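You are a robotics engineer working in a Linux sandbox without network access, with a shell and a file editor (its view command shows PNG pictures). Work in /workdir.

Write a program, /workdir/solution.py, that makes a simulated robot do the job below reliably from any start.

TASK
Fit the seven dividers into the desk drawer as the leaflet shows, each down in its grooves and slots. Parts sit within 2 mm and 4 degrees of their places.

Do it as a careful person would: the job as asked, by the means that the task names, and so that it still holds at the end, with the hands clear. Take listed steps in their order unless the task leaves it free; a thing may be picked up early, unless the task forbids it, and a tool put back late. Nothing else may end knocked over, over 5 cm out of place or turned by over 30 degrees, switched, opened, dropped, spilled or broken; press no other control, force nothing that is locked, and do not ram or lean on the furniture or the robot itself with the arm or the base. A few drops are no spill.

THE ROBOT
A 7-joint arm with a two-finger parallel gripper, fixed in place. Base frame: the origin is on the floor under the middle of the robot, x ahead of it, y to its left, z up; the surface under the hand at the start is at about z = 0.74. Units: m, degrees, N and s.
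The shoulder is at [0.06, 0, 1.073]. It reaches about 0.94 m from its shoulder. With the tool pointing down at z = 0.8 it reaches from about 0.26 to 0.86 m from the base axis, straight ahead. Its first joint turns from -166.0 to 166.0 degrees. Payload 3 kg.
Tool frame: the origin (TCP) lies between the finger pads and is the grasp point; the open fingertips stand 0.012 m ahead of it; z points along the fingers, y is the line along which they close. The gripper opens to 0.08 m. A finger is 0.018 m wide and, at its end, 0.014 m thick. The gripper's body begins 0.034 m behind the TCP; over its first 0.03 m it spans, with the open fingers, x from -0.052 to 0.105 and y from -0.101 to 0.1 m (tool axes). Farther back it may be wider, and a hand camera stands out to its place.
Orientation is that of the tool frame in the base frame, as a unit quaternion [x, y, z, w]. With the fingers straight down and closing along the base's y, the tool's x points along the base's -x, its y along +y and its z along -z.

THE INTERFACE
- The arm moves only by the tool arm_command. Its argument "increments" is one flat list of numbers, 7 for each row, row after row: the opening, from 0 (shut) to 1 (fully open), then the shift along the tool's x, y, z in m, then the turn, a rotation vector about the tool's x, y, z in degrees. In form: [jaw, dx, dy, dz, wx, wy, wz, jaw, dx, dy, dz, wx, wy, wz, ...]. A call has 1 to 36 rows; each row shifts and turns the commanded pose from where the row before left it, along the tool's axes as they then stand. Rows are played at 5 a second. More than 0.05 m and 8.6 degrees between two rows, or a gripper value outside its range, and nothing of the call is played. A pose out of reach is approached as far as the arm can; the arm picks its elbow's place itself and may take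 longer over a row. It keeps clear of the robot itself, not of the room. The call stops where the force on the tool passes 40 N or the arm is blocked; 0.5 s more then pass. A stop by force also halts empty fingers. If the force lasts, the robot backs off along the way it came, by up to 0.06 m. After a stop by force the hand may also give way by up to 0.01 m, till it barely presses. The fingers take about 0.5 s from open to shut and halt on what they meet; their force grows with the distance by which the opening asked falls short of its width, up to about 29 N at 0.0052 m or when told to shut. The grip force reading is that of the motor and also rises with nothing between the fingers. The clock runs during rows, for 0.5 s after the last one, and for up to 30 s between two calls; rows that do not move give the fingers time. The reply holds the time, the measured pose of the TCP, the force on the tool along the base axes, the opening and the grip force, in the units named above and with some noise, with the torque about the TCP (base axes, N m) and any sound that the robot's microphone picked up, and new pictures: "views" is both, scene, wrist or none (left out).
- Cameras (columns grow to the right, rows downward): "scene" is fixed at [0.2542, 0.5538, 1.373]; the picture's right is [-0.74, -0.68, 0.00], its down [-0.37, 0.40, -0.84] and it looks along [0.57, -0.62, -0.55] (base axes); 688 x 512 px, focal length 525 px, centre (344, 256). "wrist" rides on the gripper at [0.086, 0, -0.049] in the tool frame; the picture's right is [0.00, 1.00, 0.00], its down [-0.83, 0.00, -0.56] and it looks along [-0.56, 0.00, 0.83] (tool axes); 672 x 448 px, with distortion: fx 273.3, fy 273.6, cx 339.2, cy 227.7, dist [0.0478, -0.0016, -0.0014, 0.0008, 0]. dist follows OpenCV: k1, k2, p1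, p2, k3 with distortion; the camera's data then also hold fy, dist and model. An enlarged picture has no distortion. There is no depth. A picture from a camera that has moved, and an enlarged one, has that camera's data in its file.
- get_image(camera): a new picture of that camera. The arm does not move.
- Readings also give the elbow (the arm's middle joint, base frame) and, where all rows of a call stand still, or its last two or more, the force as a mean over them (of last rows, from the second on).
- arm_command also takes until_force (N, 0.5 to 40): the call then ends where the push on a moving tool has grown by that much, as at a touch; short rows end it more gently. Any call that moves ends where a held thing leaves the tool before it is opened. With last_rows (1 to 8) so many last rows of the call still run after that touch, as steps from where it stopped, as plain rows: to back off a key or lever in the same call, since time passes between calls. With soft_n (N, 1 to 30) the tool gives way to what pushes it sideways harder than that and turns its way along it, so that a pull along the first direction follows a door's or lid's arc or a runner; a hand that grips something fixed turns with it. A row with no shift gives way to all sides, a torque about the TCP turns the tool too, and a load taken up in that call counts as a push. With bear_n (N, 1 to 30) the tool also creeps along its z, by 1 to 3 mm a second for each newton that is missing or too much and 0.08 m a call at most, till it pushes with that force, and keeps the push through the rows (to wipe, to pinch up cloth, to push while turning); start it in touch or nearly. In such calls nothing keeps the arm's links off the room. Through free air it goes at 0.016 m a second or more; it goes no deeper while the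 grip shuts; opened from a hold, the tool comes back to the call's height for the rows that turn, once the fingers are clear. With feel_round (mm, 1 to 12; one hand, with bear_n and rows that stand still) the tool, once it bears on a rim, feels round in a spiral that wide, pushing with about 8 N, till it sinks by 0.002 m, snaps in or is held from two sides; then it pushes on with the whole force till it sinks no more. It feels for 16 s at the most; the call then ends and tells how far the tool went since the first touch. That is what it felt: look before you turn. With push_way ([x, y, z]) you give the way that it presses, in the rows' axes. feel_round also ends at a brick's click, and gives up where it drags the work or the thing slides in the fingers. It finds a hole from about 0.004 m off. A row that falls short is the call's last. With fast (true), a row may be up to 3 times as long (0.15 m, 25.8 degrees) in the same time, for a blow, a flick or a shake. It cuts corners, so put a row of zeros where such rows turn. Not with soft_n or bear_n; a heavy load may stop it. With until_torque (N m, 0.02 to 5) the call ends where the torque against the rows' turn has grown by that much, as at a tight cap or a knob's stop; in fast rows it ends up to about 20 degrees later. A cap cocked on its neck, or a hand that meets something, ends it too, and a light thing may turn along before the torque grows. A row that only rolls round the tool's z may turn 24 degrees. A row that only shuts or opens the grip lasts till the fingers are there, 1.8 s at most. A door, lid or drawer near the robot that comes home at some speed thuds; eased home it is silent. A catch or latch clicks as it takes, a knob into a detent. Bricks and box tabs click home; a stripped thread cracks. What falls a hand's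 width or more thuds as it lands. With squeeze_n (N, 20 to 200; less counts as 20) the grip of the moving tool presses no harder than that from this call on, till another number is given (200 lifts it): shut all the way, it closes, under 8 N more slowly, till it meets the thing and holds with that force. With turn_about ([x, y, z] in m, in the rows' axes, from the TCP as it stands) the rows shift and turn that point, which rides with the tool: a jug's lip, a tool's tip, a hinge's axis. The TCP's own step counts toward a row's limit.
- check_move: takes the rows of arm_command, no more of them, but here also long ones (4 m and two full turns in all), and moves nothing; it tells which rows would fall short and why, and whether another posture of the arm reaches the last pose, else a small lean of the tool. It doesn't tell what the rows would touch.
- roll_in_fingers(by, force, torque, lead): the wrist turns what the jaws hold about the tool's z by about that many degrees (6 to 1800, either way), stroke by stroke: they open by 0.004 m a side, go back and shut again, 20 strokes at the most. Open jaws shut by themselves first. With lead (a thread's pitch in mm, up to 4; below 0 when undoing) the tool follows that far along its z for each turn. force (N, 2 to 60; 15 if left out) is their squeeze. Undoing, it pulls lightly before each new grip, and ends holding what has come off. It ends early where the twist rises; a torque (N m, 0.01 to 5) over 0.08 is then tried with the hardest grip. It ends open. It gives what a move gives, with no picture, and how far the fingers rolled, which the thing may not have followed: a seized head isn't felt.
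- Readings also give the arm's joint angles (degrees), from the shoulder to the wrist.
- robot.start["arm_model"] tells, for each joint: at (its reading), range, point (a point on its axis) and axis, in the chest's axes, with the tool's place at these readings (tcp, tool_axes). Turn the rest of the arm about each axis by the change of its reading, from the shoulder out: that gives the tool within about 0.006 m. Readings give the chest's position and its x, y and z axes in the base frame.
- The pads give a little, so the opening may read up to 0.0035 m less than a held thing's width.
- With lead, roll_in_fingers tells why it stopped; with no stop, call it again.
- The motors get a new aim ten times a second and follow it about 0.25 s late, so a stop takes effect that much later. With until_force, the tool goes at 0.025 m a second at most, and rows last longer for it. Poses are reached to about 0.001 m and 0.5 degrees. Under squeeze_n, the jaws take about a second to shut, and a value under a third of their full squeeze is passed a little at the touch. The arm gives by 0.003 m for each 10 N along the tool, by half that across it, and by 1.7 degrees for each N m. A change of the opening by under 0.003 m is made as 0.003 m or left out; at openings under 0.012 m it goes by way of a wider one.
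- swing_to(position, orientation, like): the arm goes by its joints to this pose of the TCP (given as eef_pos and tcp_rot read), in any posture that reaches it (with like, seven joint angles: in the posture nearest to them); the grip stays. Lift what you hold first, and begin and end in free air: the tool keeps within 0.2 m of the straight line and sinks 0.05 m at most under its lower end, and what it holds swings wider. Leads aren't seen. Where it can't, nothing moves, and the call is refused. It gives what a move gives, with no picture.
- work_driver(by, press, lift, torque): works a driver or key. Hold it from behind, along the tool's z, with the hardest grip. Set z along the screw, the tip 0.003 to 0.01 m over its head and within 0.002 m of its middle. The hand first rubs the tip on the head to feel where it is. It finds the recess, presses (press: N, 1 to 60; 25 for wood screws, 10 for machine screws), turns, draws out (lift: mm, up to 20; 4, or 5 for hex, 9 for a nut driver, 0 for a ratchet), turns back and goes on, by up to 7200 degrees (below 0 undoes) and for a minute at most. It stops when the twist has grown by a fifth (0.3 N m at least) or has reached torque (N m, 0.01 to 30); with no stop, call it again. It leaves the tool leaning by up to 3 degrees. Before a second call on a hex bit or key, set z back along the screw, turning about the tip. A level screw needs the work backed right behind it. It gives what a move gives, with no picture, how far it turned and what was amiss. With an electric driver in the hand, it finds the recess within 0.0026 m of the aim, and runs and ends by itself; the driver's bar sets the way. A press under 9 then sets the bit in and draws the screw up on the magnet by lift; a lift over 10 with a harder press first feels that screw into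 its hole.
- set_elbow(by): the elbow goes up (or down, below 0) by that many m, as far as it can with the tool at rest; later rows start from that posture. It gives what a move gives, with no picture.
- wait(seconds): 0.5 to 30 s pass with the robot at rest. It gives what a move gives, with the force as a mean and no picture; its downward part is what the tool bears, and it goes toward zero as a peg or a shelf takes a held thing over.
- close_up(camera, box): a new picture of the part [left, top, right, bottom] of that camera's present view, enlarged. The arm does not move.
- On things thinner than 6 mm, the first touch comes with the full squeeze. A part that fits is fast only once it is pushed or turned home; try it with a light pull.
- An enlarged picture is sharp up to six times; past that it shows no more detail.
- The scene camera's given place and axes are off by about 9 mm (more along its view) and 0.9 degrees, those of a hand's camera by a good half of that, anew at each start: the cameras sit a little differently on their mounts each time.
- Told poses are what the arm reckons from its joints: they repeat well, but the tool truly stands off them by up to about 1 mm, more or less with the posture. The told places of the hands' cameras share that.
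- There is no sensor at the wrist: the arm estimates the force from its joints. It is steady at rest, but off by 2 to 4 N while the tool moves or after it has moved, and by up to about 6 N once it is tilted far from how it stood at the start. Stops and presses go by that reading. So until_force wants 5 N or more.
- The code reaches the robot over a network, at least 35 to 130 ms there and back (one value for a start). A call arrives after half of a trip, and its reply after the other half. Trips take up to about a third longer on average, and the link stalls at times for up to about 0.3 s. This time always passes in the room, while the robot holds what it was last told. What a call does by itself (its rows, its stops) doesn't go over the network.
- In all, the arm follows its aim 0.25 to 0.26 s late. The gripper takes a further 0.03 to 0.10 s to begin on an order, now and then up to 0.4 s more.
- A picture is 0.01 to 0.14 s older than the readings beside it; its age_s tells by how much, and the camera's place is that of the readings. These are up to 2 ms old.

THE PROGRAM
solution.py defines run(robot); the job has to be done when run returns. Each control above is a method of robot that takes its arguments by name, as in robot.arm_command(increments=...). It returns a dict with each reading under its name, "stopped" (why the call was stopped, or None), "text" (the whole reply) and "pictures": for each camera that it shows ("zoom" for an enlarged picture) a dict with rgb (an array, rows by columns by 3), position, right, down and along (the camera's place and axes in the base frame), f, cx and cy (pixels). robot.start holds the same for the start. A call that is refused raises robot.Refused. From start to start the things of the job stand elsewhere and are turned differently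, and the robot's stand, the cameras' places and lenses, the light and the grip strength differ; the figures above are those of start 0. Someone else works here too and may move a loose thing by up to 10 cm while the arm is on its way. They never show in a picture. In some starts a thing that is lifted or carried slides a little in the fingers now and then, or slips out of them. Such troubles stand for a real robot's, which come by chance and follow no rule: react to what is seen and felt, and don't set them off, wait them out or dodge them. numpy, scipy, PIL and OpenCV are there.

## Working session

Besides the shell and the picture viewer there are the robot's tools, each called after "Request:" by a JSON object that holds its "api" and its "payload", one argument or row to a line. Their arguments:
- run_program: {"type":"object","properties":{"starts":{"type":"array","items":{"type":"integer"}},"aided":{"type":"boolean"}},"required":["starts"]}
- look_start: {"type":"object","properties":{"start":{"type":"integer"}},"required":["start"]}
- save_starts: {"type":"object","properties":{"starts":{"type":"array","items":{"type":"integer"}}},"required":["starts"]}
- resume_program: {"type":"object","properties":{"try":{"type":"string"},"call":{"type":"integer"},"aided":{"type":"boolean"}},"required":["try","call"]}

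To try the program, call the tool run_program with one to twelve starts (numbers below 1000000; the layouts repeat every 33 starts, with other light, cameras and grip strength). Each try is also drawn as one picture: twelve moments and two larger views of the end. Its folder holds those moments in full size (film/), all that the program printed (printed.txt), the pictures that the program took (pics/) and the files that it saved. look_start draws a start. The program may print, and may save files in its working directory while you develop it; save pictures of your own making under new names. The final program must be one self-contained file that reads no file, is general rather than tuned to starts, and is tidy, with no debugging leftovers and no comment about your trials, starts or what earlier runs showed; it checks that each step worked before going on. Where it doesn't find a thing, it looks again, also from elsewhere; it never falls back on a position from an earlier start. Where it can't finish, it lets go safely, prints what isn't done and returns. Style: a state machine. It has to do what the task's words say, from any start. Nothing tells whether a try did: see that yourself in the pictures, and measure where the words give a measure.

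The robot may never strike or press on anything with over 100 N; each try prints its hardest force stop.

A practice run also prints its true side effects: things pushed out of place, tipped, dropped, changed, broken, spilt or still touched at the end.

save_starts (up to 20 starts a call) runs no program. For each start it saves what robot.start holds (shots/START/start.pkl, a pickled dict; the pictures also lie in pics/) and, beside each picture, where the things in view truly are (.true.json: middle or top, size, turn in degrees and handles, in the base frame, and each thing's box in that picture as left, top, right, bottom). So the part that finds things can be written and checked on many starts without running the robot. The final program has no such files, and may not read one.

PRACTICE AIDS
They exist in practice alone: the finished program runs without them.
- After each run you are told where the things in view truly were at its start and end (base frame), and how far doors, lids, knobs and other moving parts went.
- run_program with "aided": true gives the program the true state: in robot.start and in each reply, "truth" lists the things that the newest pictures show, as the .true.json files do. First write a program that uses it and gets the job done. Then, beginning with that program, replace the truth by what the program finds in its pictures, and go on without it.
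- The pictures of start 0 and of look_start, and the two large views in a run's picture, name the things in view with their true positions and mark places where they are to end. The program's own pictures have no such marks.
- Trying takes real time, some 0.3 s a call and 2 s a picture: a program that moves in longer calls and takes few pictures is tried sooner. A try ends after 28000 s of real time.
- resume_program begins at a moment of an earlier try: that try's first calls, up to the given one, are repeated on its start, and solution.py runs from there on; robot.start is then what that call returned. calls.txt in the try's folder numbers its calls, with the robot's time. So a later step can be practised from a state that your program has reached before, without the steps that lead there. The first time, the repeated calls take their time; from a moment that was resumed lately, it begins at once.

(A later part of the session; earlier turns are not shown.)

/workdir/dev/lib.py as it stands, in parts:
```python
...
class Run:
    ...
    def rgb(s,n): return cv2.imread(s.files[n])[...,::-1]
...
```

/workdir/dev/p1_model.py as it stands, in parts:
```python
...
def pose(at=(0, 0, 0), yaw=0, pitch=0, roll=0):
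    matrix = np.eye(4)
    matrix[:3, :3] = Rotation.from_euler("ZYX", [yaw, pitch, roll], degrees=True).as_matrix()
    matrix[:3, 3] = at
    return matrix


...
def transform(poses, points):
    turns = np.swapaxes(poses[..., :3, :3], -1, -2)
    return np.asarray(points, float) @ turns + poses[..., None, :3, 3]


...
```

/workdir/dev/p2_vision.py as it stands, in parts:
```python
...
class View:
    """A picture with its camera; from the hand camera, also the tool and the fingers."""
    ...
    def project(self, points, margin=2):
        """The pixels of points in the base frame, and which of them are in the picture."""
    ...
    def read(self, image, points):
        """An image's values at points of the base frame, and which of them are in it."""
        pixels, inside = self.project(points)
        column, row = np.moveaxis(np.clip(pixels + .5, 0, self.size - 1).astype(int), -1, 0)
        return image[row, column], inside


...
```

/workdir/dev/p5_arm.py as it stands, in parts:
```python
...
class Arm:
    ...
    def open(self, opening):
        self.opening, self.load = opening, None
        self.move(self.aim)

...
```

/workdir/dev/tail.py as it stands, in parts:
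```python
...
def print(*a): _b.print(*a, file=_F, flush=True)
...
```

Request:
{"api": "run_program", "payload": {
  "starts": [28,29,30,31],
  "aided": true
}}

```text
start 28: the program ran to its end; ended at 566 s after 503 calls; force stops 0; side effects: none; picture: runs/024_start28/film.png
truly, at the start (base frame, m): long divider middle [0.665, 0.265, 0.78], turned 0.0 degrees; long divider middle [0.665, 0.31, 0.78], turned 0.0 degrees; cross divider middle [0.665, 0.355, 0.78], turned 0.0 degrees; cross divider middle [0.665, 0.4, 0.78], turned 0.0 degrees; short divider middle [0.665, -0.195, 0.78], turned 0.0 degrees; short divider middle [0.665, -0.245, 0.78], turned 0.0 degrees; short divider middle [0.665, -0.295, 0.78], turned 0.0 degrees; grooved desk drawer middle [0.658, 0.04, 0.792], turned -90.0 degrees; divider kit board middle [0.665, 0.04, 0.756], turned -90.0 degrees
truly, at the end (base frame, m): long divider middle [0.711, 0.039, 0.786], turned -90.0 degrees; long divider middle [0.641, 0.04, 0.786], turned -90.0 degrees; cross divider middle [0.67, 0.206, 0.788], turned 0.0 degrees; cross divider middle [0.665, 0.399, 0.78], turned 0.0 degrees; short divider middle [0.665, -0.195, 0.78], turned 0.0 degrees; short divider middle [0.665, -0.245, 0.78], turned 0.0 degrees; short divider middle [0.665, -0.295, 0.78], turned 0.0 degrees; grooved desk drawer middle [0.658, 0.04, 0.792], turned -90.0 degrees; divider kit board middle [0.665, 0.04, 0.756], turned -90.0 degrees; divider leaflet middle [0.977, 0.014, 0.873], turned -96.0 degrees
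truly, parts that move: first panel cam turns from 0 (shut) to 170 (open) degrees: -0 at the start, -0 to -0 on the way, -0 at the end
Stopped: could not get at the divider | Not in place: 3 (cross), 4 (cross), 5 (short), 6 (short), 7 (short)

start 29: the program ran to its end; ended at 1501 s after 706 calls; force stops 0; side effects: none; picture: runs/024_start29/film.png
truly, at the start (base frame, m): long divider middle [0.424, 0.587, 0.78], turned 45.0 degrees; long divider middle [0.393, 0.619, 0.78], turned 45.0 degrees; cross divider middle [0.361, 0.65, 0.78], turned 45.0 degrees; cross divider middle [0.329, 0.682, 0.78], turned 45.0 degrees; short divider middle [0.75, 0.261, 0.78], turned 45.0 degrees; short divider middle [0.785, 0.226, 0.78], turned 45.0 degrees; short divider middle [0.82, 0.191, 0.78], turned 45.0 degrees; grooved desk drawer middle [0.578, 0.422, 0.792], turned -45.0 degrees; divider kit board middle [0.583, 0.428, 0.756], turned -45.0 degrees
truly, at the end (base frame, m): long divider middle [0.613, 0.46, 0.786], turned -45.0 degrees; long divider middle [0.564, 0.41, 0.786], turned -45.0 degrees; cross divider middle [0.553, 0.47, 0.786], turned 45.0 degrees; cross divider middle [0.624, 0.399, 0.786], turned -135.0 degrees; short divider middle [0.496, 0.484, 0.786], turned 45.0 degrees; short divider middle [0.567, 0.413, 0.786], turned 45.0 degrees; short divider middle [0.637, 0.342, 0.786], turned 45.0 degrees; grooved desk drawer middle [0.576, 0.423, 0.792], turned -45.0 degrees; divider kit board middle [0.583, 0.428, 0.756], turned -45.0 degrees; divider leaflet middle [0.807, 0.66, 0.873], turned -38.0 degrees
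truly, parts that move: first panel cam turns from 0 (shut) to 170 (open) degrees: -0 at the start, -0 to -0 on the way, -0 at the end
All seven dividers are in place.

start 30: the program ran to its end; ended at 1089 s after 569 calls; force stops 0; side effects: none; picture: runs/024_start30/film.png
truly, at the start (base frame, m): long divider middle [0.665, 0.165, 0.78], turned 0.0 degrees; long divider middle [0.665, 0.21, 0.78], turned 0.0 degrees; cross divider middle [0.665, 0.255, 0.78], turned 0.0 degrees; cross divider middle [0.665, 0.3, 0.78], turned 0.0 degrees; short divider middle [0.665, -0.295, 0.78], turned 0.0 degrees; short divider middle [0.665, -0.345, 0.78], turned 0.0 degrees; short divider middle [0.665, -0.395, 0.78], turned 0.0 degrees; grooved desk drawer middle [0.658, -0.06, 0.792], turned -90.0 degrees; divider kit board middle [0.665, -0.06, 0.756], turned -90.0 degrees
truly, at the end (base frame, m): long divider middle [0.71, -0.061, 0.786], turned 90.0 degrees; long divider middle [0.64, -0.061, 0.786], turned -90.0 degrees; cross divider middle [0.675, -0.11, 0.786], turned 180.0 degrees; cross divider middle [0.675, -0.011, 0.786], turned 0.0 degrees; short divider middle [0.644, 0.04, 0.786], turned 0.0 degrees; short divider middle [0.644, -0.06, 0.786], turned 0.0 degrees; short divider middle [0.644, -0.161, 0.786], turned 0.0 degrees; grooved desk drawer middle [0.657, -0.06, 0.792], turned -90.0 degrees; divider kit board middle [0.665, -0.06, 0.756], turned -90.0 degrees; divider leaflet middle [0.953, -0.104, 0.873], turned -87.0 degrees
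truly, parts that move: first panel cam turns from 0 (shut) to 170 (open) degrees: -0 at the start, -0 to -0 on the way, -0 at the end; island right top drawer slides from 0 (shut) to 351 (open) mm: 0 at the start, 0 to 0 on the way, 0 at the end
All seven dividers are in place.

start 31: the program ran to its end; ended at 1129 s after 549 calls; force stops 4, the hardest at 40 N; side effects: none; picture: runs/024_start31/film.png
truly, at the start (base frame, m): long divider middle [0.354, 0.658, 0.78], turned 45.0 degrees; long divider middle [0.322, 0.689, 0.78], turned 45.0 degrees; cross divider middle [0.29, 0.721, 0.78], turned 45.0 degrees; cross divider middle [0.258, 0.753, 0.78], turned 45.0 degrees; short divider middle [0.679, 0.332, 0.78], turned 45.0 degrees; short divider middle [0.714, 0.297, 0.78], turned 45.0 degrees; short divider middle [0.75, 0.261, 0.78], turned 45.0 degrees
truly, at the end (base frame, m): long divider middle [0.545, 0.528, 0.786], turned -45.0 degrees; long divider middle [0.496, 0.479, 0.786], turned -45.0 degrees; cross divider middle [0.485, 0.538, 0.786], turned 45.0 degrees; cross divider middle [0.556, 0.468, 0.786], turned 45.0 degrees; short divider middle [0.428, 0.552, 0.786], turned 45.0 degrees; short divider middle [0.499, 0.482, 0.786], turned 45.0 degrees; short divider middle [0.737, 0.275, 0.769], turned 45.0 degrees; seat cover middle [0.905, 0.101, 0.798], its own corners [[0.896, -0.072, 0.799], [1.075, 0.099, 0.799], [0.914, 0.267, 0.799], [0.739, 0.096, 0.799]], 100% lying open; stool seat board middle [0.905, 0.099, 0.789], turned 45.0 degrees; oak moulding middle [1.068, 0.375, 0.8], turned 45.0 degrees; grooved desk drawer middle [0.508, 0.491, 0.792], turned -45.0 degrees; trimmed panel middle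 [1.11, 0.332, 0.788], turned 45.0 degrees; divider kit board middle [0.513, 0.498, 0.756], turned -45.0 degrees
truly, parts that move: first panel cam turns from 0 (shut) to 170 (open) degrees: -0 at the start, -0 to -0 on the way, -0 at the end; island right top drawer slides from 0 (shut) to 351 (open) mm: 0 at the start, 0 to 0 on the way, 0 at the end
Stopped: could not move the arm as planned | Not in place: 7 (short)
```

```bash
cd /workdir/dev; python3 sum.py 024; tail -30 ../runs/024_start28/trace.txt | cut -c1-330
```

```text
024_start28 
  #0 carry slip@20 (3,226,63|38,5,93) E0 lay@42 (-128,37,76|-90,0,91) F35 
  #1 carry slip@95 (22,253,14|24,-1,66) drag@108 (34,222,16|-167,3,-90) E0 lay@138 (-128,-34,76|90,0,-90) F35 regrip@168 
  #2 carry slip@216 (-4,166,33|0,0,-0) drag@228 (-6,166,33|0,-0,-0) 
  Stopped: could not get at the divider
024_start29 
  #0 carry slip@20 (9,226,60|-123,-3,-88) E0 lay@42 (-129,36,76|-90,0,91) F35 
  #1 carry slip@105 (23,249,15|22,-3,82) drag@118 (24,255,14|24,-0,66) drag@133 (24,255,14|24,0,64) drag@148 (27,258,13|23,0,64) drag@163 (55,266,13|-154,0,-64) drag@180 (30,256,14|-153,-0,-61) drag@197 (37,211,16|-171,3,-90) E0 lay@226 (-126,-33,76|-90,-0,90) F35 
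  #2 carry slip@283 (-12,202,25|0,0,-0) F8 
  #3 carry slip@337 (-6,185,25|0,0,0) drag@348 (36,184,26|-180,0,-1) drag@367 (65,184,26|-180,0,-2) drag@385 (77,191,8|179,0,-77) drag@403 (-6,272,2|-6,-0,90) E0 lay@430 (-128,34,76|90,-0,-91) F35 
  #4 carry slip@484 (-22,-13,58|-0,0,-90) E0 lay@507 (-126,-33,76|90,0,-91) F35 
  #5 carry slip@560 (-25,-22,58|-4,0,-90) E0 lay@582 (-126,-35,76|90,0,-91) F35 
  #6 carry slip@635 (-13,-263,20|4,-0,-90) E6 lay@657 (-126,-34,76|90,0,-91) F35
024_start30 
  #0 carry slip@20 (-14,228,53|-159,11,-4) F0 
  #1 carry slip@70 (10,269,58|51,3,88) E0 lay@92 (-127,35,76|-90,0,90) F35 regrip@123 
  #2 carry slip@166 (-7,284,11|0,0,-68) E18 take-FAIL@179 (-6,277,2|-179,-0,90) twin (-6,277,2|-179,-0,90) E0 lay@247 (-128,35,76|-90,0,90) F35 
  #3 carry slip@277 (-38,9,67|47,5,95) E0 lay@300 (-128,35,76|-90,0,90) F35 
  #4 carry slip@357 (-12,-202,25|1,-0,-0) F0 
  #5 carry slip@407 (-12,-63,81|-0,-0,-0) F0 
  #6 carry slip@460 (-26,-118,58|2,0,-90) drag@472 (-27,-120,58|0,0,-90) drag@487 (-27,-91,58|0,0,-90) E6 lay@514 (-127,-36,76|90,0,-90) F35
024_start31 
  #0 carry slip@20 (50,46,41|-104,12,-93) E6 lay@42 (-128,35,76|90,-0,-91) F35 
  #1 carry slip@94 (14,253,20|21,0,90) E0 lay@116 (-127,36,76|-90,0,90) F35 
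  #2 carry slip@167 (-6,144,83|179,-2,0) F0 
  #3 carry slip@213 (-5,233,25|180,-0,0) F0 
  #4 pick slip@254 (-12,-234,25|-0,0,0) F0 
  #4 carry slip@280 (-11,-80,58|2,-0,-90) E0 lay@302 (-127,-31,76|90,0,-90) F35 
  #5 pick slip@351 (-12,-286,25|0,0,-0) F0 
  #5 carry slip@377 (-15,-211,26|-0,0,-0) F0 
  #5 lift slip@396 (-22,-210,25|-0,-0,0) F0 
  #5 lift slip@415 (-28,-210,25|-0,0,0)!err -2,3,1 F0 
  #6 carry slip@459 (-9,-317,14|-0,-0,59) F25 FORCE@471 take-BLOCKED@471 unwind@473 (-9,-317,15|-0,0,59) F25 FORCE@484 take-BLOCKED@484 unwind@486 (-9,-317,15|-0,0,59) F25 FORCE@497 take-BLOCKED@497 unwind@499 (-9,-317,14|-0,-0,59) F25 FORCE@510 take-BLOCKED@510 unwind-BLOCKED@512 unwind@515 (-9,-317,15|-0,0,59) F25 take-BLOCKED@526 unwind@530 (-9,-317,15|-0,0,59) F25 take-BLOCKED@541 
  Stopped: could not move the arm as planned
plan[1] 106-107 > drag 
   ! 110 t: 223.6 | contact_force: [-0.3, -2.1, -1.0] | width: 0.0 | stopped in row 12: the force on the tool changed by as much as was asked; the commanded pose now lies on the row's line, as far along as the tool got
   ! 111 t: 224.9 | contact_force: [-1.9, -1.1, -0.4] | width: 0.0 | stopped in row 4: the force on the tool changed by as much as was asked; the commanded pose now lies on the row's line, as far along as the tool got
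drag[1] 108-113 > search at [ 38.6 206.2  14.4] ypr [24.  -0.8 66.3] hand at [ 49.5 213.1  59.5] ypr [-46.3  -2.4  -3.3] cpu 4
scan[1] 116-121 > plan at [ 34.5 222.   16.4] ypr [-166.6    2.8  -89.6] err [ 0.5  0.4 -0.1] tilt 89
plan[1] 122-126 > take cost 10.2 open 64 size 50 tilt 3 turn 174 tool [-65. -11.  -0.  90.  -0.  -0.] lean 0
take[1] 127-134 > lift w 48.7 tool [-65.2 -11.   -0.   90.   -0.   -0. ]
lift[1] 135-137 > lay w 48.7 tool [-66.1 -10.3  -0.1  90.   -0.4  -0.3]
lay[1] 138-142 > let_go 
scan[1] 147-152 > plan at [-128.1  -34.5   76.2] ypr [ 90.3   0.  -90.5] err [ 0.2  1.3 -0.3] tilt 90
plan[1] 153-155 > take cost 6.6 open 36 size 4 tilt 56 turn 83 tool [65.  0. 14.  0. -0.  0.] lean 35
take[1] 156-164 > lift w 4.1 tool [65.2  0.  14.   0.  -0.   0. ]
lift[1] 165-167 > regrip w 4.1 tool [64.8 -0.3 14.1  0.  -0.7  0.1]
regrip[1] 168-176 > lift w 4.1 tool [-0.  0. 14.  0. -0.  0.]
lift[1] 177-179 > carry w 4.1 tool [ 0.  -0.1 14.   0.   0.   0.2]
align[1] 183-198 > enter ends y [-0.17  0.15] x 0.29 z [66.33 66.13] grasp [  0.29   0.14 -14.16  -0.01  -0.08  -0.16]
enter[1] 199-200 > seat ends y [-0.3  -0.11] x 0.02 z [54.84 54.7 ] grasp [  0.29   0.11 -14.15  -0.    -0.06  -0.17]
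inspect[1] 204-207 > choose [ 0.13 -0.07  0.03  0.24 -0.04  0.06] 0.91
   ! 216 t: 414.8 | contact_force: [1.7, -0.4, -0.4] | width: 0.0 | heard: thud | induced drop at row 10
carry[2] 216-216 SLIPPED
scan[2] 222-227 > plan at [ -4.5 165.7  33.1] ypr [ 0.1  0.  -0.2] err [ 1.4  0.2 -0.4] tilt 0
plan[2] 228-227 > drag 
   ! 231 t: 454.5 | contact_force: [2.2, 0.7, 0.0] | width: 0.0 | stopped in row 13: the force on the tool changed by as much as was asked; the commanded pose now lies on the row's line, as far along as the tool got
   ! 232 t: 455.6 | contact_force: [1.2, 1.8, 1.3] | width: 0.0 | stopped in row 3: the force on the tool changed by as much as was asked; the commanded pose now lies on the row's line, as far along as the tool got
drag[2] 228-234 > search at [ 45.5 165.8  33.1] ypr [ 0.1  0.  -0.2] hand at [ 28.4 193.1  90.6] ypr [174.5   5.   31. ] cpu 1
scan[2] 239-244 > plan at [ -6.5 166.2  33. ] ypr [ 0.5 -0.2 -0.1] err [-0.6  0.7 -0.5] tilt 0
plan[2] 245-244 > drag 
Stopped: could not get at the divider
Not in place: 3 (cross), 4 (cross), 5 (short), 6 (short), 7 (short)
abandon[2] 499-501 > None 
```

```bash
cd /workdir/dev; tail -50 ../runs/024_start31/trace.txt | cut -c1-420
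```

```text
take[5] 389-395 > lift w 4.1 tool [-35.   0.  14.   0.  -0.   0.]
   ! 396 t: 777.3 | contact_force: [-0.6, -0.1, -0.8] | width: 0.0 | stopped in row 5: the held thing left the tool; the commanded pose is now the measured one
lift[5] 396-396 SLIPPED
scan[5] 401-406 > plan at [ -21.8 -210.1   25.3] ypr [-0.2 -0.   0.1] err [-1.   2.5  0.5] tilt 0
plan[5] 407-407 > take cost 0.1 open 20 size 4 tilt 0 turn 18 tool [-35.   0.  14.   0.  -0.   0.] lean 0
take[5] 408-414 > lift w 4.1 tool [-35.   0.  14.   0.  -0.   0.]
   ! 415 t: 815.3 | contact_force: [1.6, 2.3, -0.9] | width: 0.0 | stopped in row 4: the held thing left the tool; the commanded pose is now the measured one
lift[5] 415-415 SLIPPED
scan[5] 420-425 > plan at [ -27.8 -209.7   25.4] ypr [-0.4  0.   0.1] err [-1.5  2.7  0.6] tilt 0
plan[5] 426-426 > take cost 0.1 open 20 size 4 tilt 0 turn 18 tool [-35.   0.  14.   0.  -0.   0.] lean 0
take[5] 427-433 > lift w 4.1 tool [-35.   0.  14.   0.  -0.   0.]
lift[5] 434-436 > carry w 4.1 tool [-34.2  -0.6  13.9  -0.    0.3   0.1]
align[5] 439-442 > enter ends y [0.3  0.26] x 0.36 z [66.16 66.6 ] grasp [ 34.01   0.54 -13.16   0.03  -0.47  -0.1 ]
enter[5] 443-444 > seat ends y [0.42 0.23] x 0.71 z [55.01 55.72] grasp [ 34.01   0.51 -13.     0.03  -0.56  -0.14]
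inspect[5] 448-451 > choose [ 0.62  0.29  0.47 -0.08 -0.03 -0.  ] 0.71
   ! 459 t: 891.5 | contact_force: [-0.5, 0.3, 0.2] | width: 0.0 | heard: thud | induced drop at row 5
carry[6] 459-459 SLIPPED
scan[6] 464-469 > plan at [  -8.9 -317.    14.5] ypr [-0.  -0.1 59. ] err [-0.4 -0.1  0.6] tilt 59
plan[6] 470-470 > take cost 3.7 open 27 size 4 tilt 34 turn 26 tool [-14.   0.  22.   0.  -0.   0.] lean 25
   ! 471 t: 919.9 | contact_force: [1.8, 1.5, 2.5] | width: 0.0279 | stops so far: 1, the hardest at 40 N | stopped in row 21: the force on the tool passed its limit at 40 N (the readings are from after the stop); the commanded pose is now the measured one
take[6] 471-472 > BLOCKED
unwind[6] 473-474 > search 
scan[6] 477-482 > plan at [  -8.8 -317.    14.7] ypr [-0.   0.1 59.1] err [-0.3  0.   0.9] tilt 59
plan[6] 483-483 > take cost 3.7 open 27 size 4 tilt 34 turn 26 tool [-14.   0.  22.   0.  -0.   0.] lean 25
   ! 484 t: 955.0 | contact_force: [1.5, 1.4, -0.3] | width: 0.0272 | stops so far: 2, the hardest at 40 N | stopped in row 21: the force on the tool passed its limit at 40 N (the readings are from after the stop); the commanded pose is now the measured one
take[6] 484-485 > BLOCKED
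unwind[6] 486-487 > search 
scan[6] 490-495 > plan at [  -8.8 -317.    14.9] ypr [-0.   0.1 59. ] err [-0.4  0.1  1. ] tilt 59
plan[6] 496-496 > take cost 3.7 open 27 size 4 tilt 34 turn 26 tool [-14.   0.  22.   0.  -0.   0.] lean 25
   ! 497 t: 992.9 | contact_force: [2.4, 0.4, 1.1] | width: 0.0276 | stops so far: 3, the hardest at 40 N | stopped in row 21: the force on the tool passed its limit at 40 N (the readings are from after the stop); the commanded pose is now the measured one
take[6] 497-498 > BLOCKED
unwind[6] 499-500 > search 
scan[6] 503-508 > plan at [  -8.7 -316.9   14.1] ypr [-0.  -0.2 59.3] err [-0.4  0.1  0.3] tilt 59
plan[6] 509-509 > take cost 3.7 open 27 size 4 tilt 34 turn 26 tool [-14.   0.  22.   0.  -0.   0.] lean 25
   ! 510 t: 1032.6 | contact_force: [1.6, 0.7, 1.4] | width: 0.0276 | stops so far: 4, the hardest at 40 N | stopped in row 22: the force on the tool passed its limit at 40 N (the readings are from after the stop); the commanded pose is now the measured one
take[6] 510-511 > BLOCKED
unwind[6] 512-514 > BLOCKED
unwind[6] 515-516 > search 
scan[6] 519-524 > plan at [  -8.7 -316.9   14.8] ypr [-0.   0.2 59.1] err [-0.4  0.2  1. ] tilt 59
plan[6] 525-525 > take cost 3.7 open 27 size 4 tilt 34 turn 26 tool [-14.   0.  22.   0.  -0.   0.] lean 25
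take[6] 526-529 > BLOCKED
   ! 530 t: 1087.0 | contact_force: [0.8, 0.8, 0.5] | width: 0.0279 | out of reach, approached as far as the arm can: row 11 (row 11: the arm is stretched; short by 0.015 m and 0.0 degrees) | stops so far: 4, the hardest at 40 N
unwind[6] 530-531 > search 
scan[6] 534-539 > plan at [  -8.8 -317.    14.9] ypr [-0.   0.3 59. ] err [-0.4  0.   1.1] tilt 59
plan[6] 540-540 > take cost 3.7 open 27 size 4 tilt 34 turn 26 tool [-14.   0.  22.   0.  -0.   0.] lean 25
take[6] 541-544 > BLOCKED
Stopped: could not move the arm as planned
Not in place: 7 (short)
   ! 546 t: 1127.3 | contact_force: [0.9, 1.3, 4.7] | width: 0.0391 | out of reach, approached as far as the arm can: row 3 (row 3: the arm is stretched; short by 0.011 m and 0.0 degrees) | stops so far: 4, the hardest at 40 N
abandon[6] 545-547 > None 
```

View /workdir/runs/024_start31/film.png

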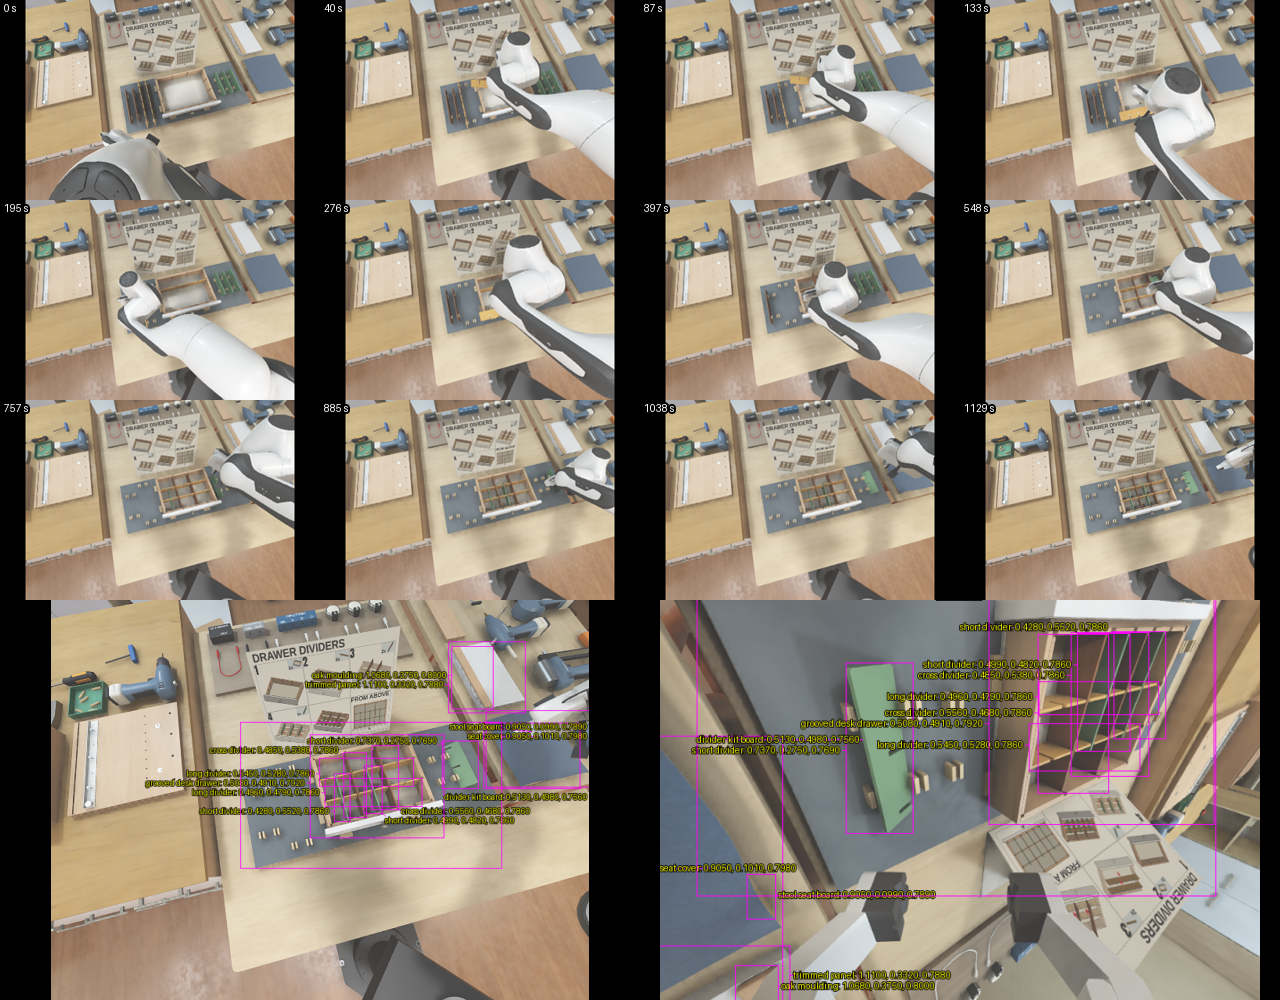

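```bash
cd /workdir/dev; cat t_calls.py; python3 t_calls.py 024_start31 468 474; ls ../runs/024_start31/pics | tail -30; ls ../runs/024_start31/film
```

```text
exec(open('/workdir/dev/lib.py').read())
R=Run(sys.argv[1]); F=R.fits[5][3]['fit'][0]
for n in range(int(sys.argv[2]),int(sys.argv[3])+1):
    e=R.calls[n]; r=e[4]
    if 'eef_pos' not in r or e[2]!='arm_command': print(n,e[2]); continue
    T=pose(np.array(r['eef_pos'])*1000); T[:3,:3]=Rotation.from_quat(r['tcp_rot']).as_matrix(); T=inv(F)@T@TOOL_DOWN
    print(n,{k:v for k,v in e[3].items() if k!='increments'},len(e[3].get('increments',[]))//7,T[:3,3].round(1),Rotation.from_matrix(T[:3,:3]).as_euler('ZYX',degrees=True).round(),'w %.1f'%(r['width']*1000),r.get('contact_force'),(r.get('stopped') or '')[:50])
468 {} 18 [ -32.6 -238.2  209.7] [-55.  -0.   0.] w 79.9 [-1.2, 2.3, -0.9] 
469 get_image
470 check_move
471 {} 21 [ -22.5 -349.4   68. ] [-0. -0. 33.] w 27.9 [1.8, 1.5, 2.5] stopped in row 21: the force on the tool passed it
472 {} 22 [ -33.8 -238.3  210.5] [-55.  -0.   1.] w 27.9 [-1.1, 1.1, -0.5] 
473 {} 3 [ -34.  -238.3  202. ] [-55.  -0.   1.] w 27.9 [-0.9, 0.7, 0.1] 
474 {} 18 [-100.9    9.2  201.8] [-0. -1. -0.] w 27.9 [-1.0, 2.0, 0.0] 
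557_wrist.json
557_wrist.png
559_wrist.json
559_wrist.png
561_wrist.json
561_wrist.png
572_wrist.json
572_wrist.png
574_wrist.json
574_wrist.png
576_wrist.json
576_wrist.png
578_wrist.json
578_wrist.png
581_wrist.json
581_wrist.png
588_wrist.json
588_wrist.png
590_wrist.json
590_wrist.png
592_wrist.json
592_wrist.png
594_wrist.json
594_wrist.png
597_wrist.json
597_wrist.png
603_wrist.json
603_wrist.png
604_scene.json
604_scene.png
00_0s.png
01_40s.png
02_87s.png
03_133s.png
04_195s.png
05_276s.png
06_397s.png
07_548s.png
08_757s.png
09_885s.png
10_1038s.png
11_1129s.png
```

```bash
cd /workdir; ls shots | wc -l; ls shots/0 shots/0/pics; python3 - <<'EOF'
import json,glob,numpy as np,collections
np.set_printoptions(precision=0,suppress=True)
R=collections.defaultdict(list)
for s in range(36):
    T={}
    for f in glob.glob('/workdir/shots/%d/pics/*.true.json'%s):
        j=json.load(open(f)); j=j if isinstance(j,list) else j.get('things',j)
        for t in j: T[(t['name'],tuple(np.round(t.get('centre',t.get('top',[0,0,0])),2)))]=t
    L=[t for t in T.values() if t['name']=='long divider']
    b=[t for t in T.values() if t['name']=='divider kit board']
    if not b: print(s,'no board'); continue
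    b=b[0]; yaw=np.radians(b['yaw']+90); c=np.array(b['centre'])*1000
    Rm=np.array([[np.cos(yaw),np.sin(yaw)],[-np.sin(yaw),np.cos(yaw)]])
    for t in T.values():
        if 'divider' in t['name'] and 'leaflet' not in t['name'] or 'desk drawer' in t['name']: continue
        p=np.array(t.get('centre',t.get('top')))*1000-c
        R[t['name']].append((s,*(Rm@p[:2]-[10,0]).round(),round(p[2]),[round(1000*x) for x in t.get('size',[])]))
for k,v in R.items(): print(k,len(v),v[:3])
EOF
```

```text
36
shots/0:
pics
start.pkl

shots/0/pics:
000_scene.json
000_scene.png
000_scene.true.json
000_wrist.json
000_wrist.png
000_wrist.true.json
2 no board
4 no board
5 no board
10 no board
11 no board
12 no board
13 no board
15 no board
20 no board
22 no board
23 no board
25 no board
27 no board
31 no board
```

```bash
cd /workdir; python3 - <<'EOF'
from PIL import Image, ImageDraw
import numpy as np
im=Image.new('RGB',(344*5,256*7))
for s in range(33):
    a=Image.open('shots/%d/pics/000_scene.png'%s).convert('RGB').resize((344,256)); ImageDraw.Draw(a).text((2,2),str(s),fill=(255,0,0))
    im.paste(a,(344*(s%5),256*(s//5)))
im.save('dev/all_scenes.png')
EOF
ls runs | head -80 | tr '\n' ' '
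```

```text
003_start3 004_start7 005_start3 006_start3 007_start0 007_start1 007_start2 007_start4 007_start5 007_start8 008_start1 008_start4 009_start1 009_start4 010_start1 011_start10 011_start2 011_start4 011_start6 011_start7 011_start9 012_start1 012_start10 012_start9 013_start0 014_start0 015_start11 015_start12 015_start13 015_start14 015_start15 015_start16 015_start17 015_start18 015_start4 015_start6 016_start11 016_start16 016_start4 017_start11 017_start16 017_start4 018_start1 018_start10 018_start16 018_start6 018_start9 019_start19 019_start20 019_start21 019_start22 019_start23 019_start24 020_start20 021_start20 022_start20 023_start20 023_start25 023_start26 023_start27 024_start28 024_start29 024_start30 024_start31 
```

View /workdir/dev/all_scenes.png

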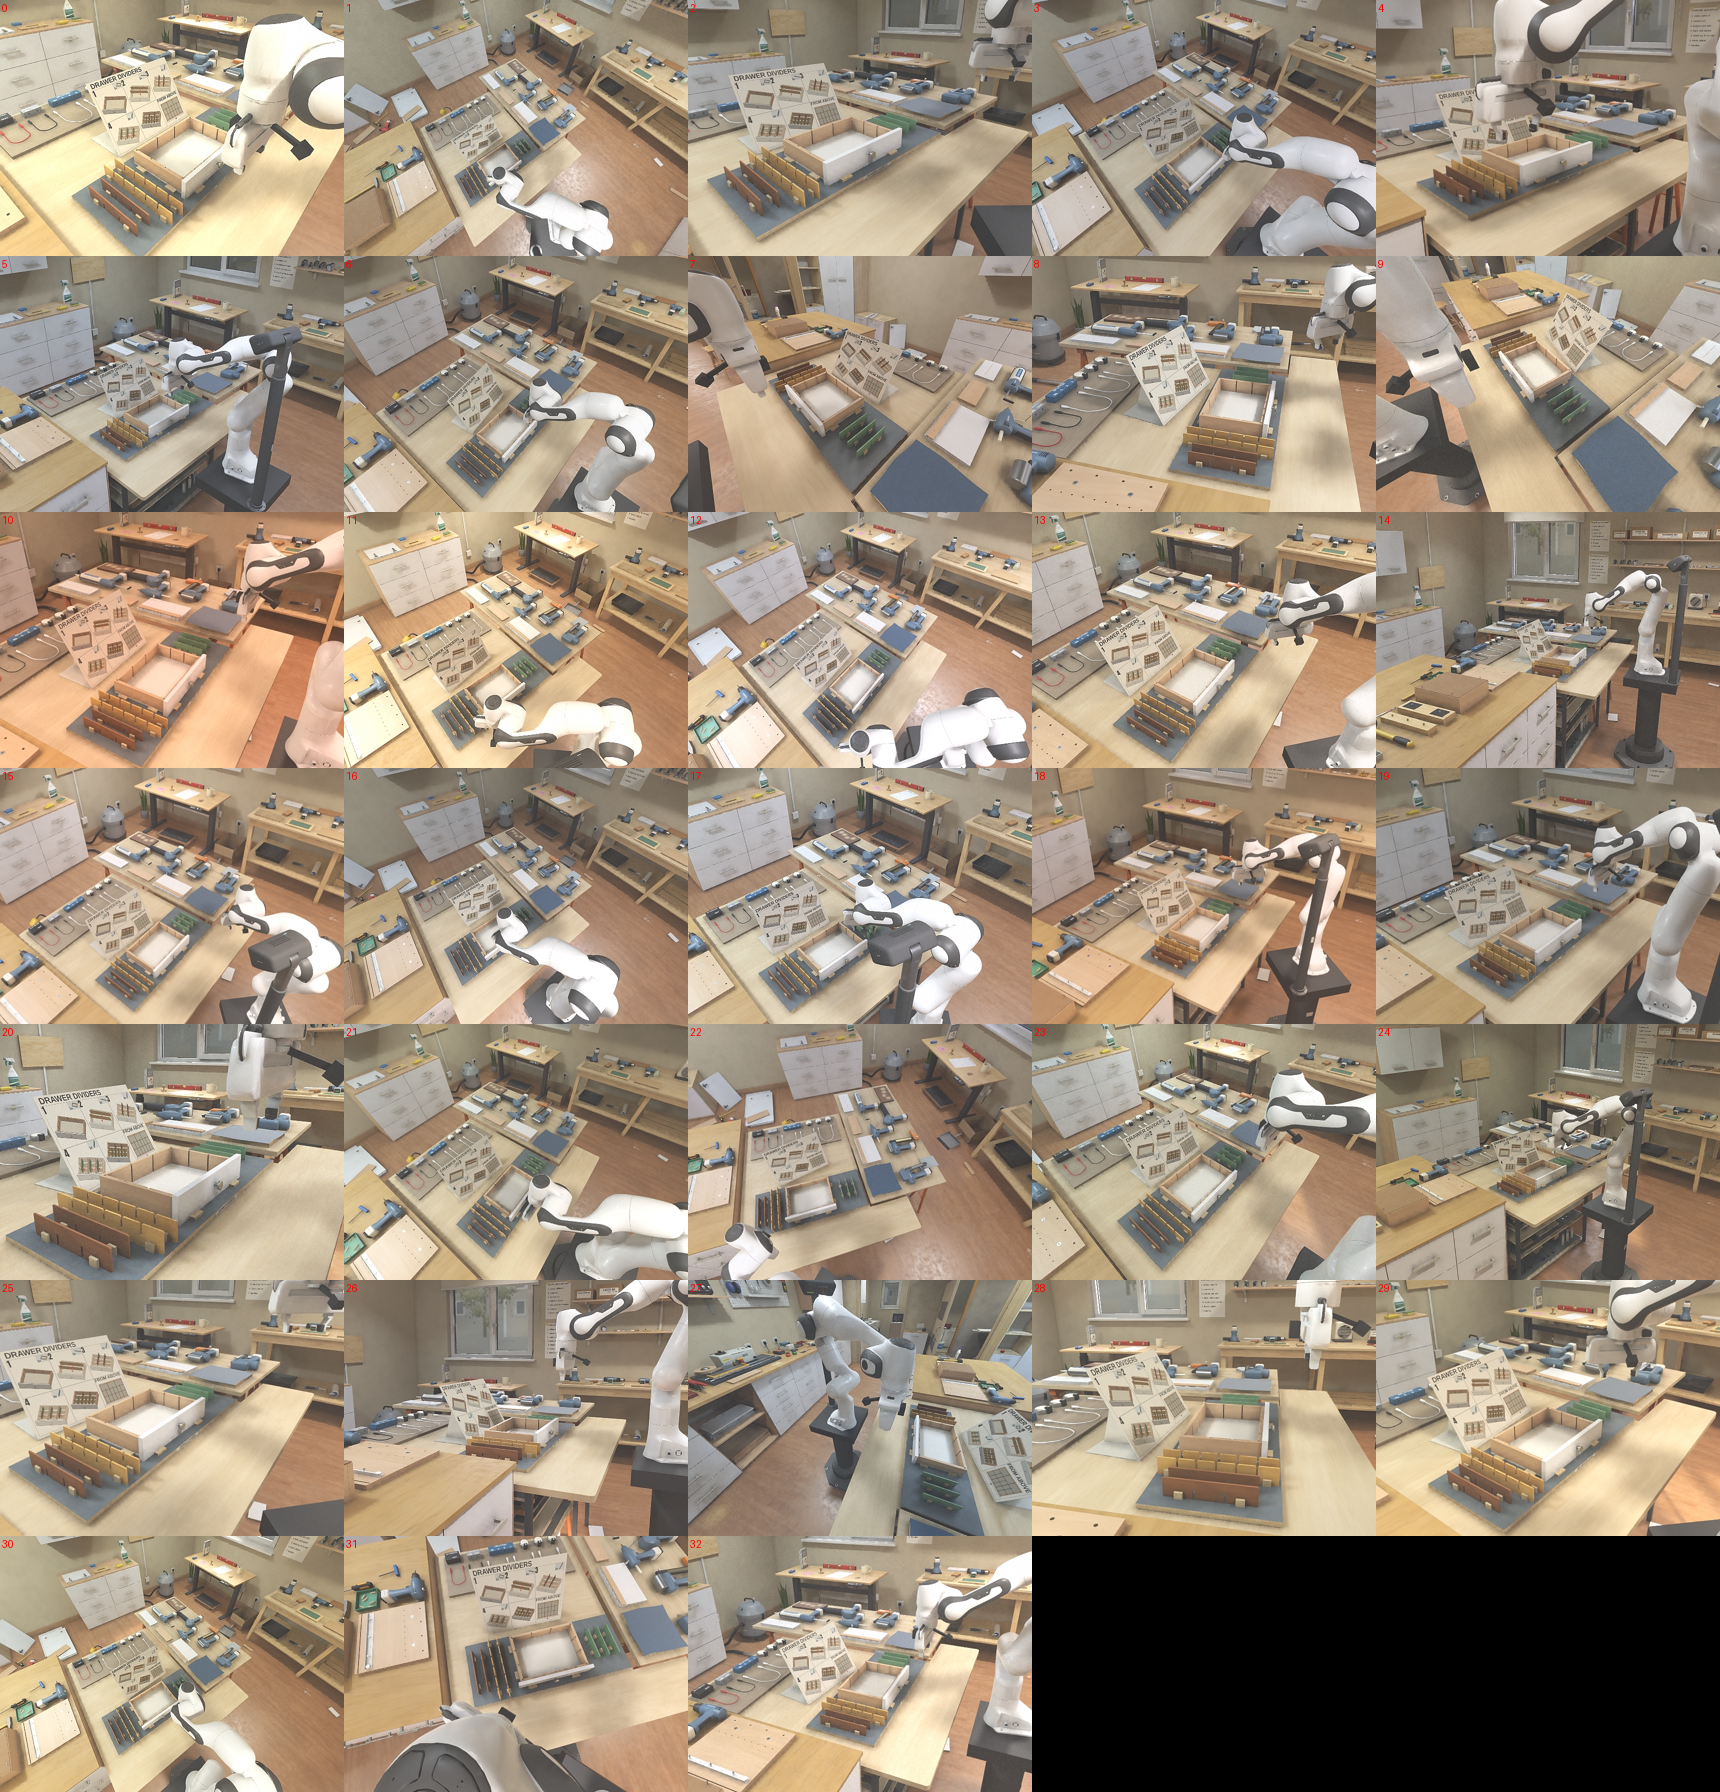

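```bash
cd /workdir/dev; cat > t_room.py <<'EOF'
exec(open('/workdir/dev/lib.py').read())
import glob
def boardpose(s):
    T=[]
    for f in glob.glob('/workdir/shots/%d/pics/*.true.json'%s):
        j=json.load(open(f)); T+= j if isinstance(j,list) else j['things']
    b=[t for t in T if t['name']=='divider kit board'][0]
    c=np.array(b['centre'])*1000; c[2]=755
    return pose(c,b['yaw']+90)@pose((10,0,0))
ims=[]
for s in map(int,sys.argv[1:]):
    st=pickle.load(open('/workdir/shots/%d/start.pkl'%s,'rb')); v=View(st['pictures']['scene']); B=boardpose(s)
    im=cv2.resize(v.rgb.astype(np.uint8),None,fx=1.4,fy=1.4,interpolation=cv2.INTER_CUBIC)
    def line(a,b,c):
        P=transform(B,np.linspace(a,b,30)); px,ins=v.project(P)
        for p,q,i in zip(px,px[1:],ins):
            if i: cv2.line(im,tuple((p*1.4).astype(int)),tuple((q*1.4).astype(int)),c,1,cv2.LINE_AA)
    for y in (-400,400): line((-170,y,0),(150,y,0),(255,0,0))
    line((-200,-420,45),(300,-420,45),(0,0,255))
    line((-400,520,150),(400,520,150),(0,160,0)); line((-400,520,-15),(400,520,-15),(0,160,160))
    ims.append(im)
cv2.imwrite('room.png',np.vstack([np.hstack(ims[:2]),np.hstack(ims[2:])])[...,::-1])
EOF
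python3 t_room.py 7 9 24 30
```

```text
(no output)
```

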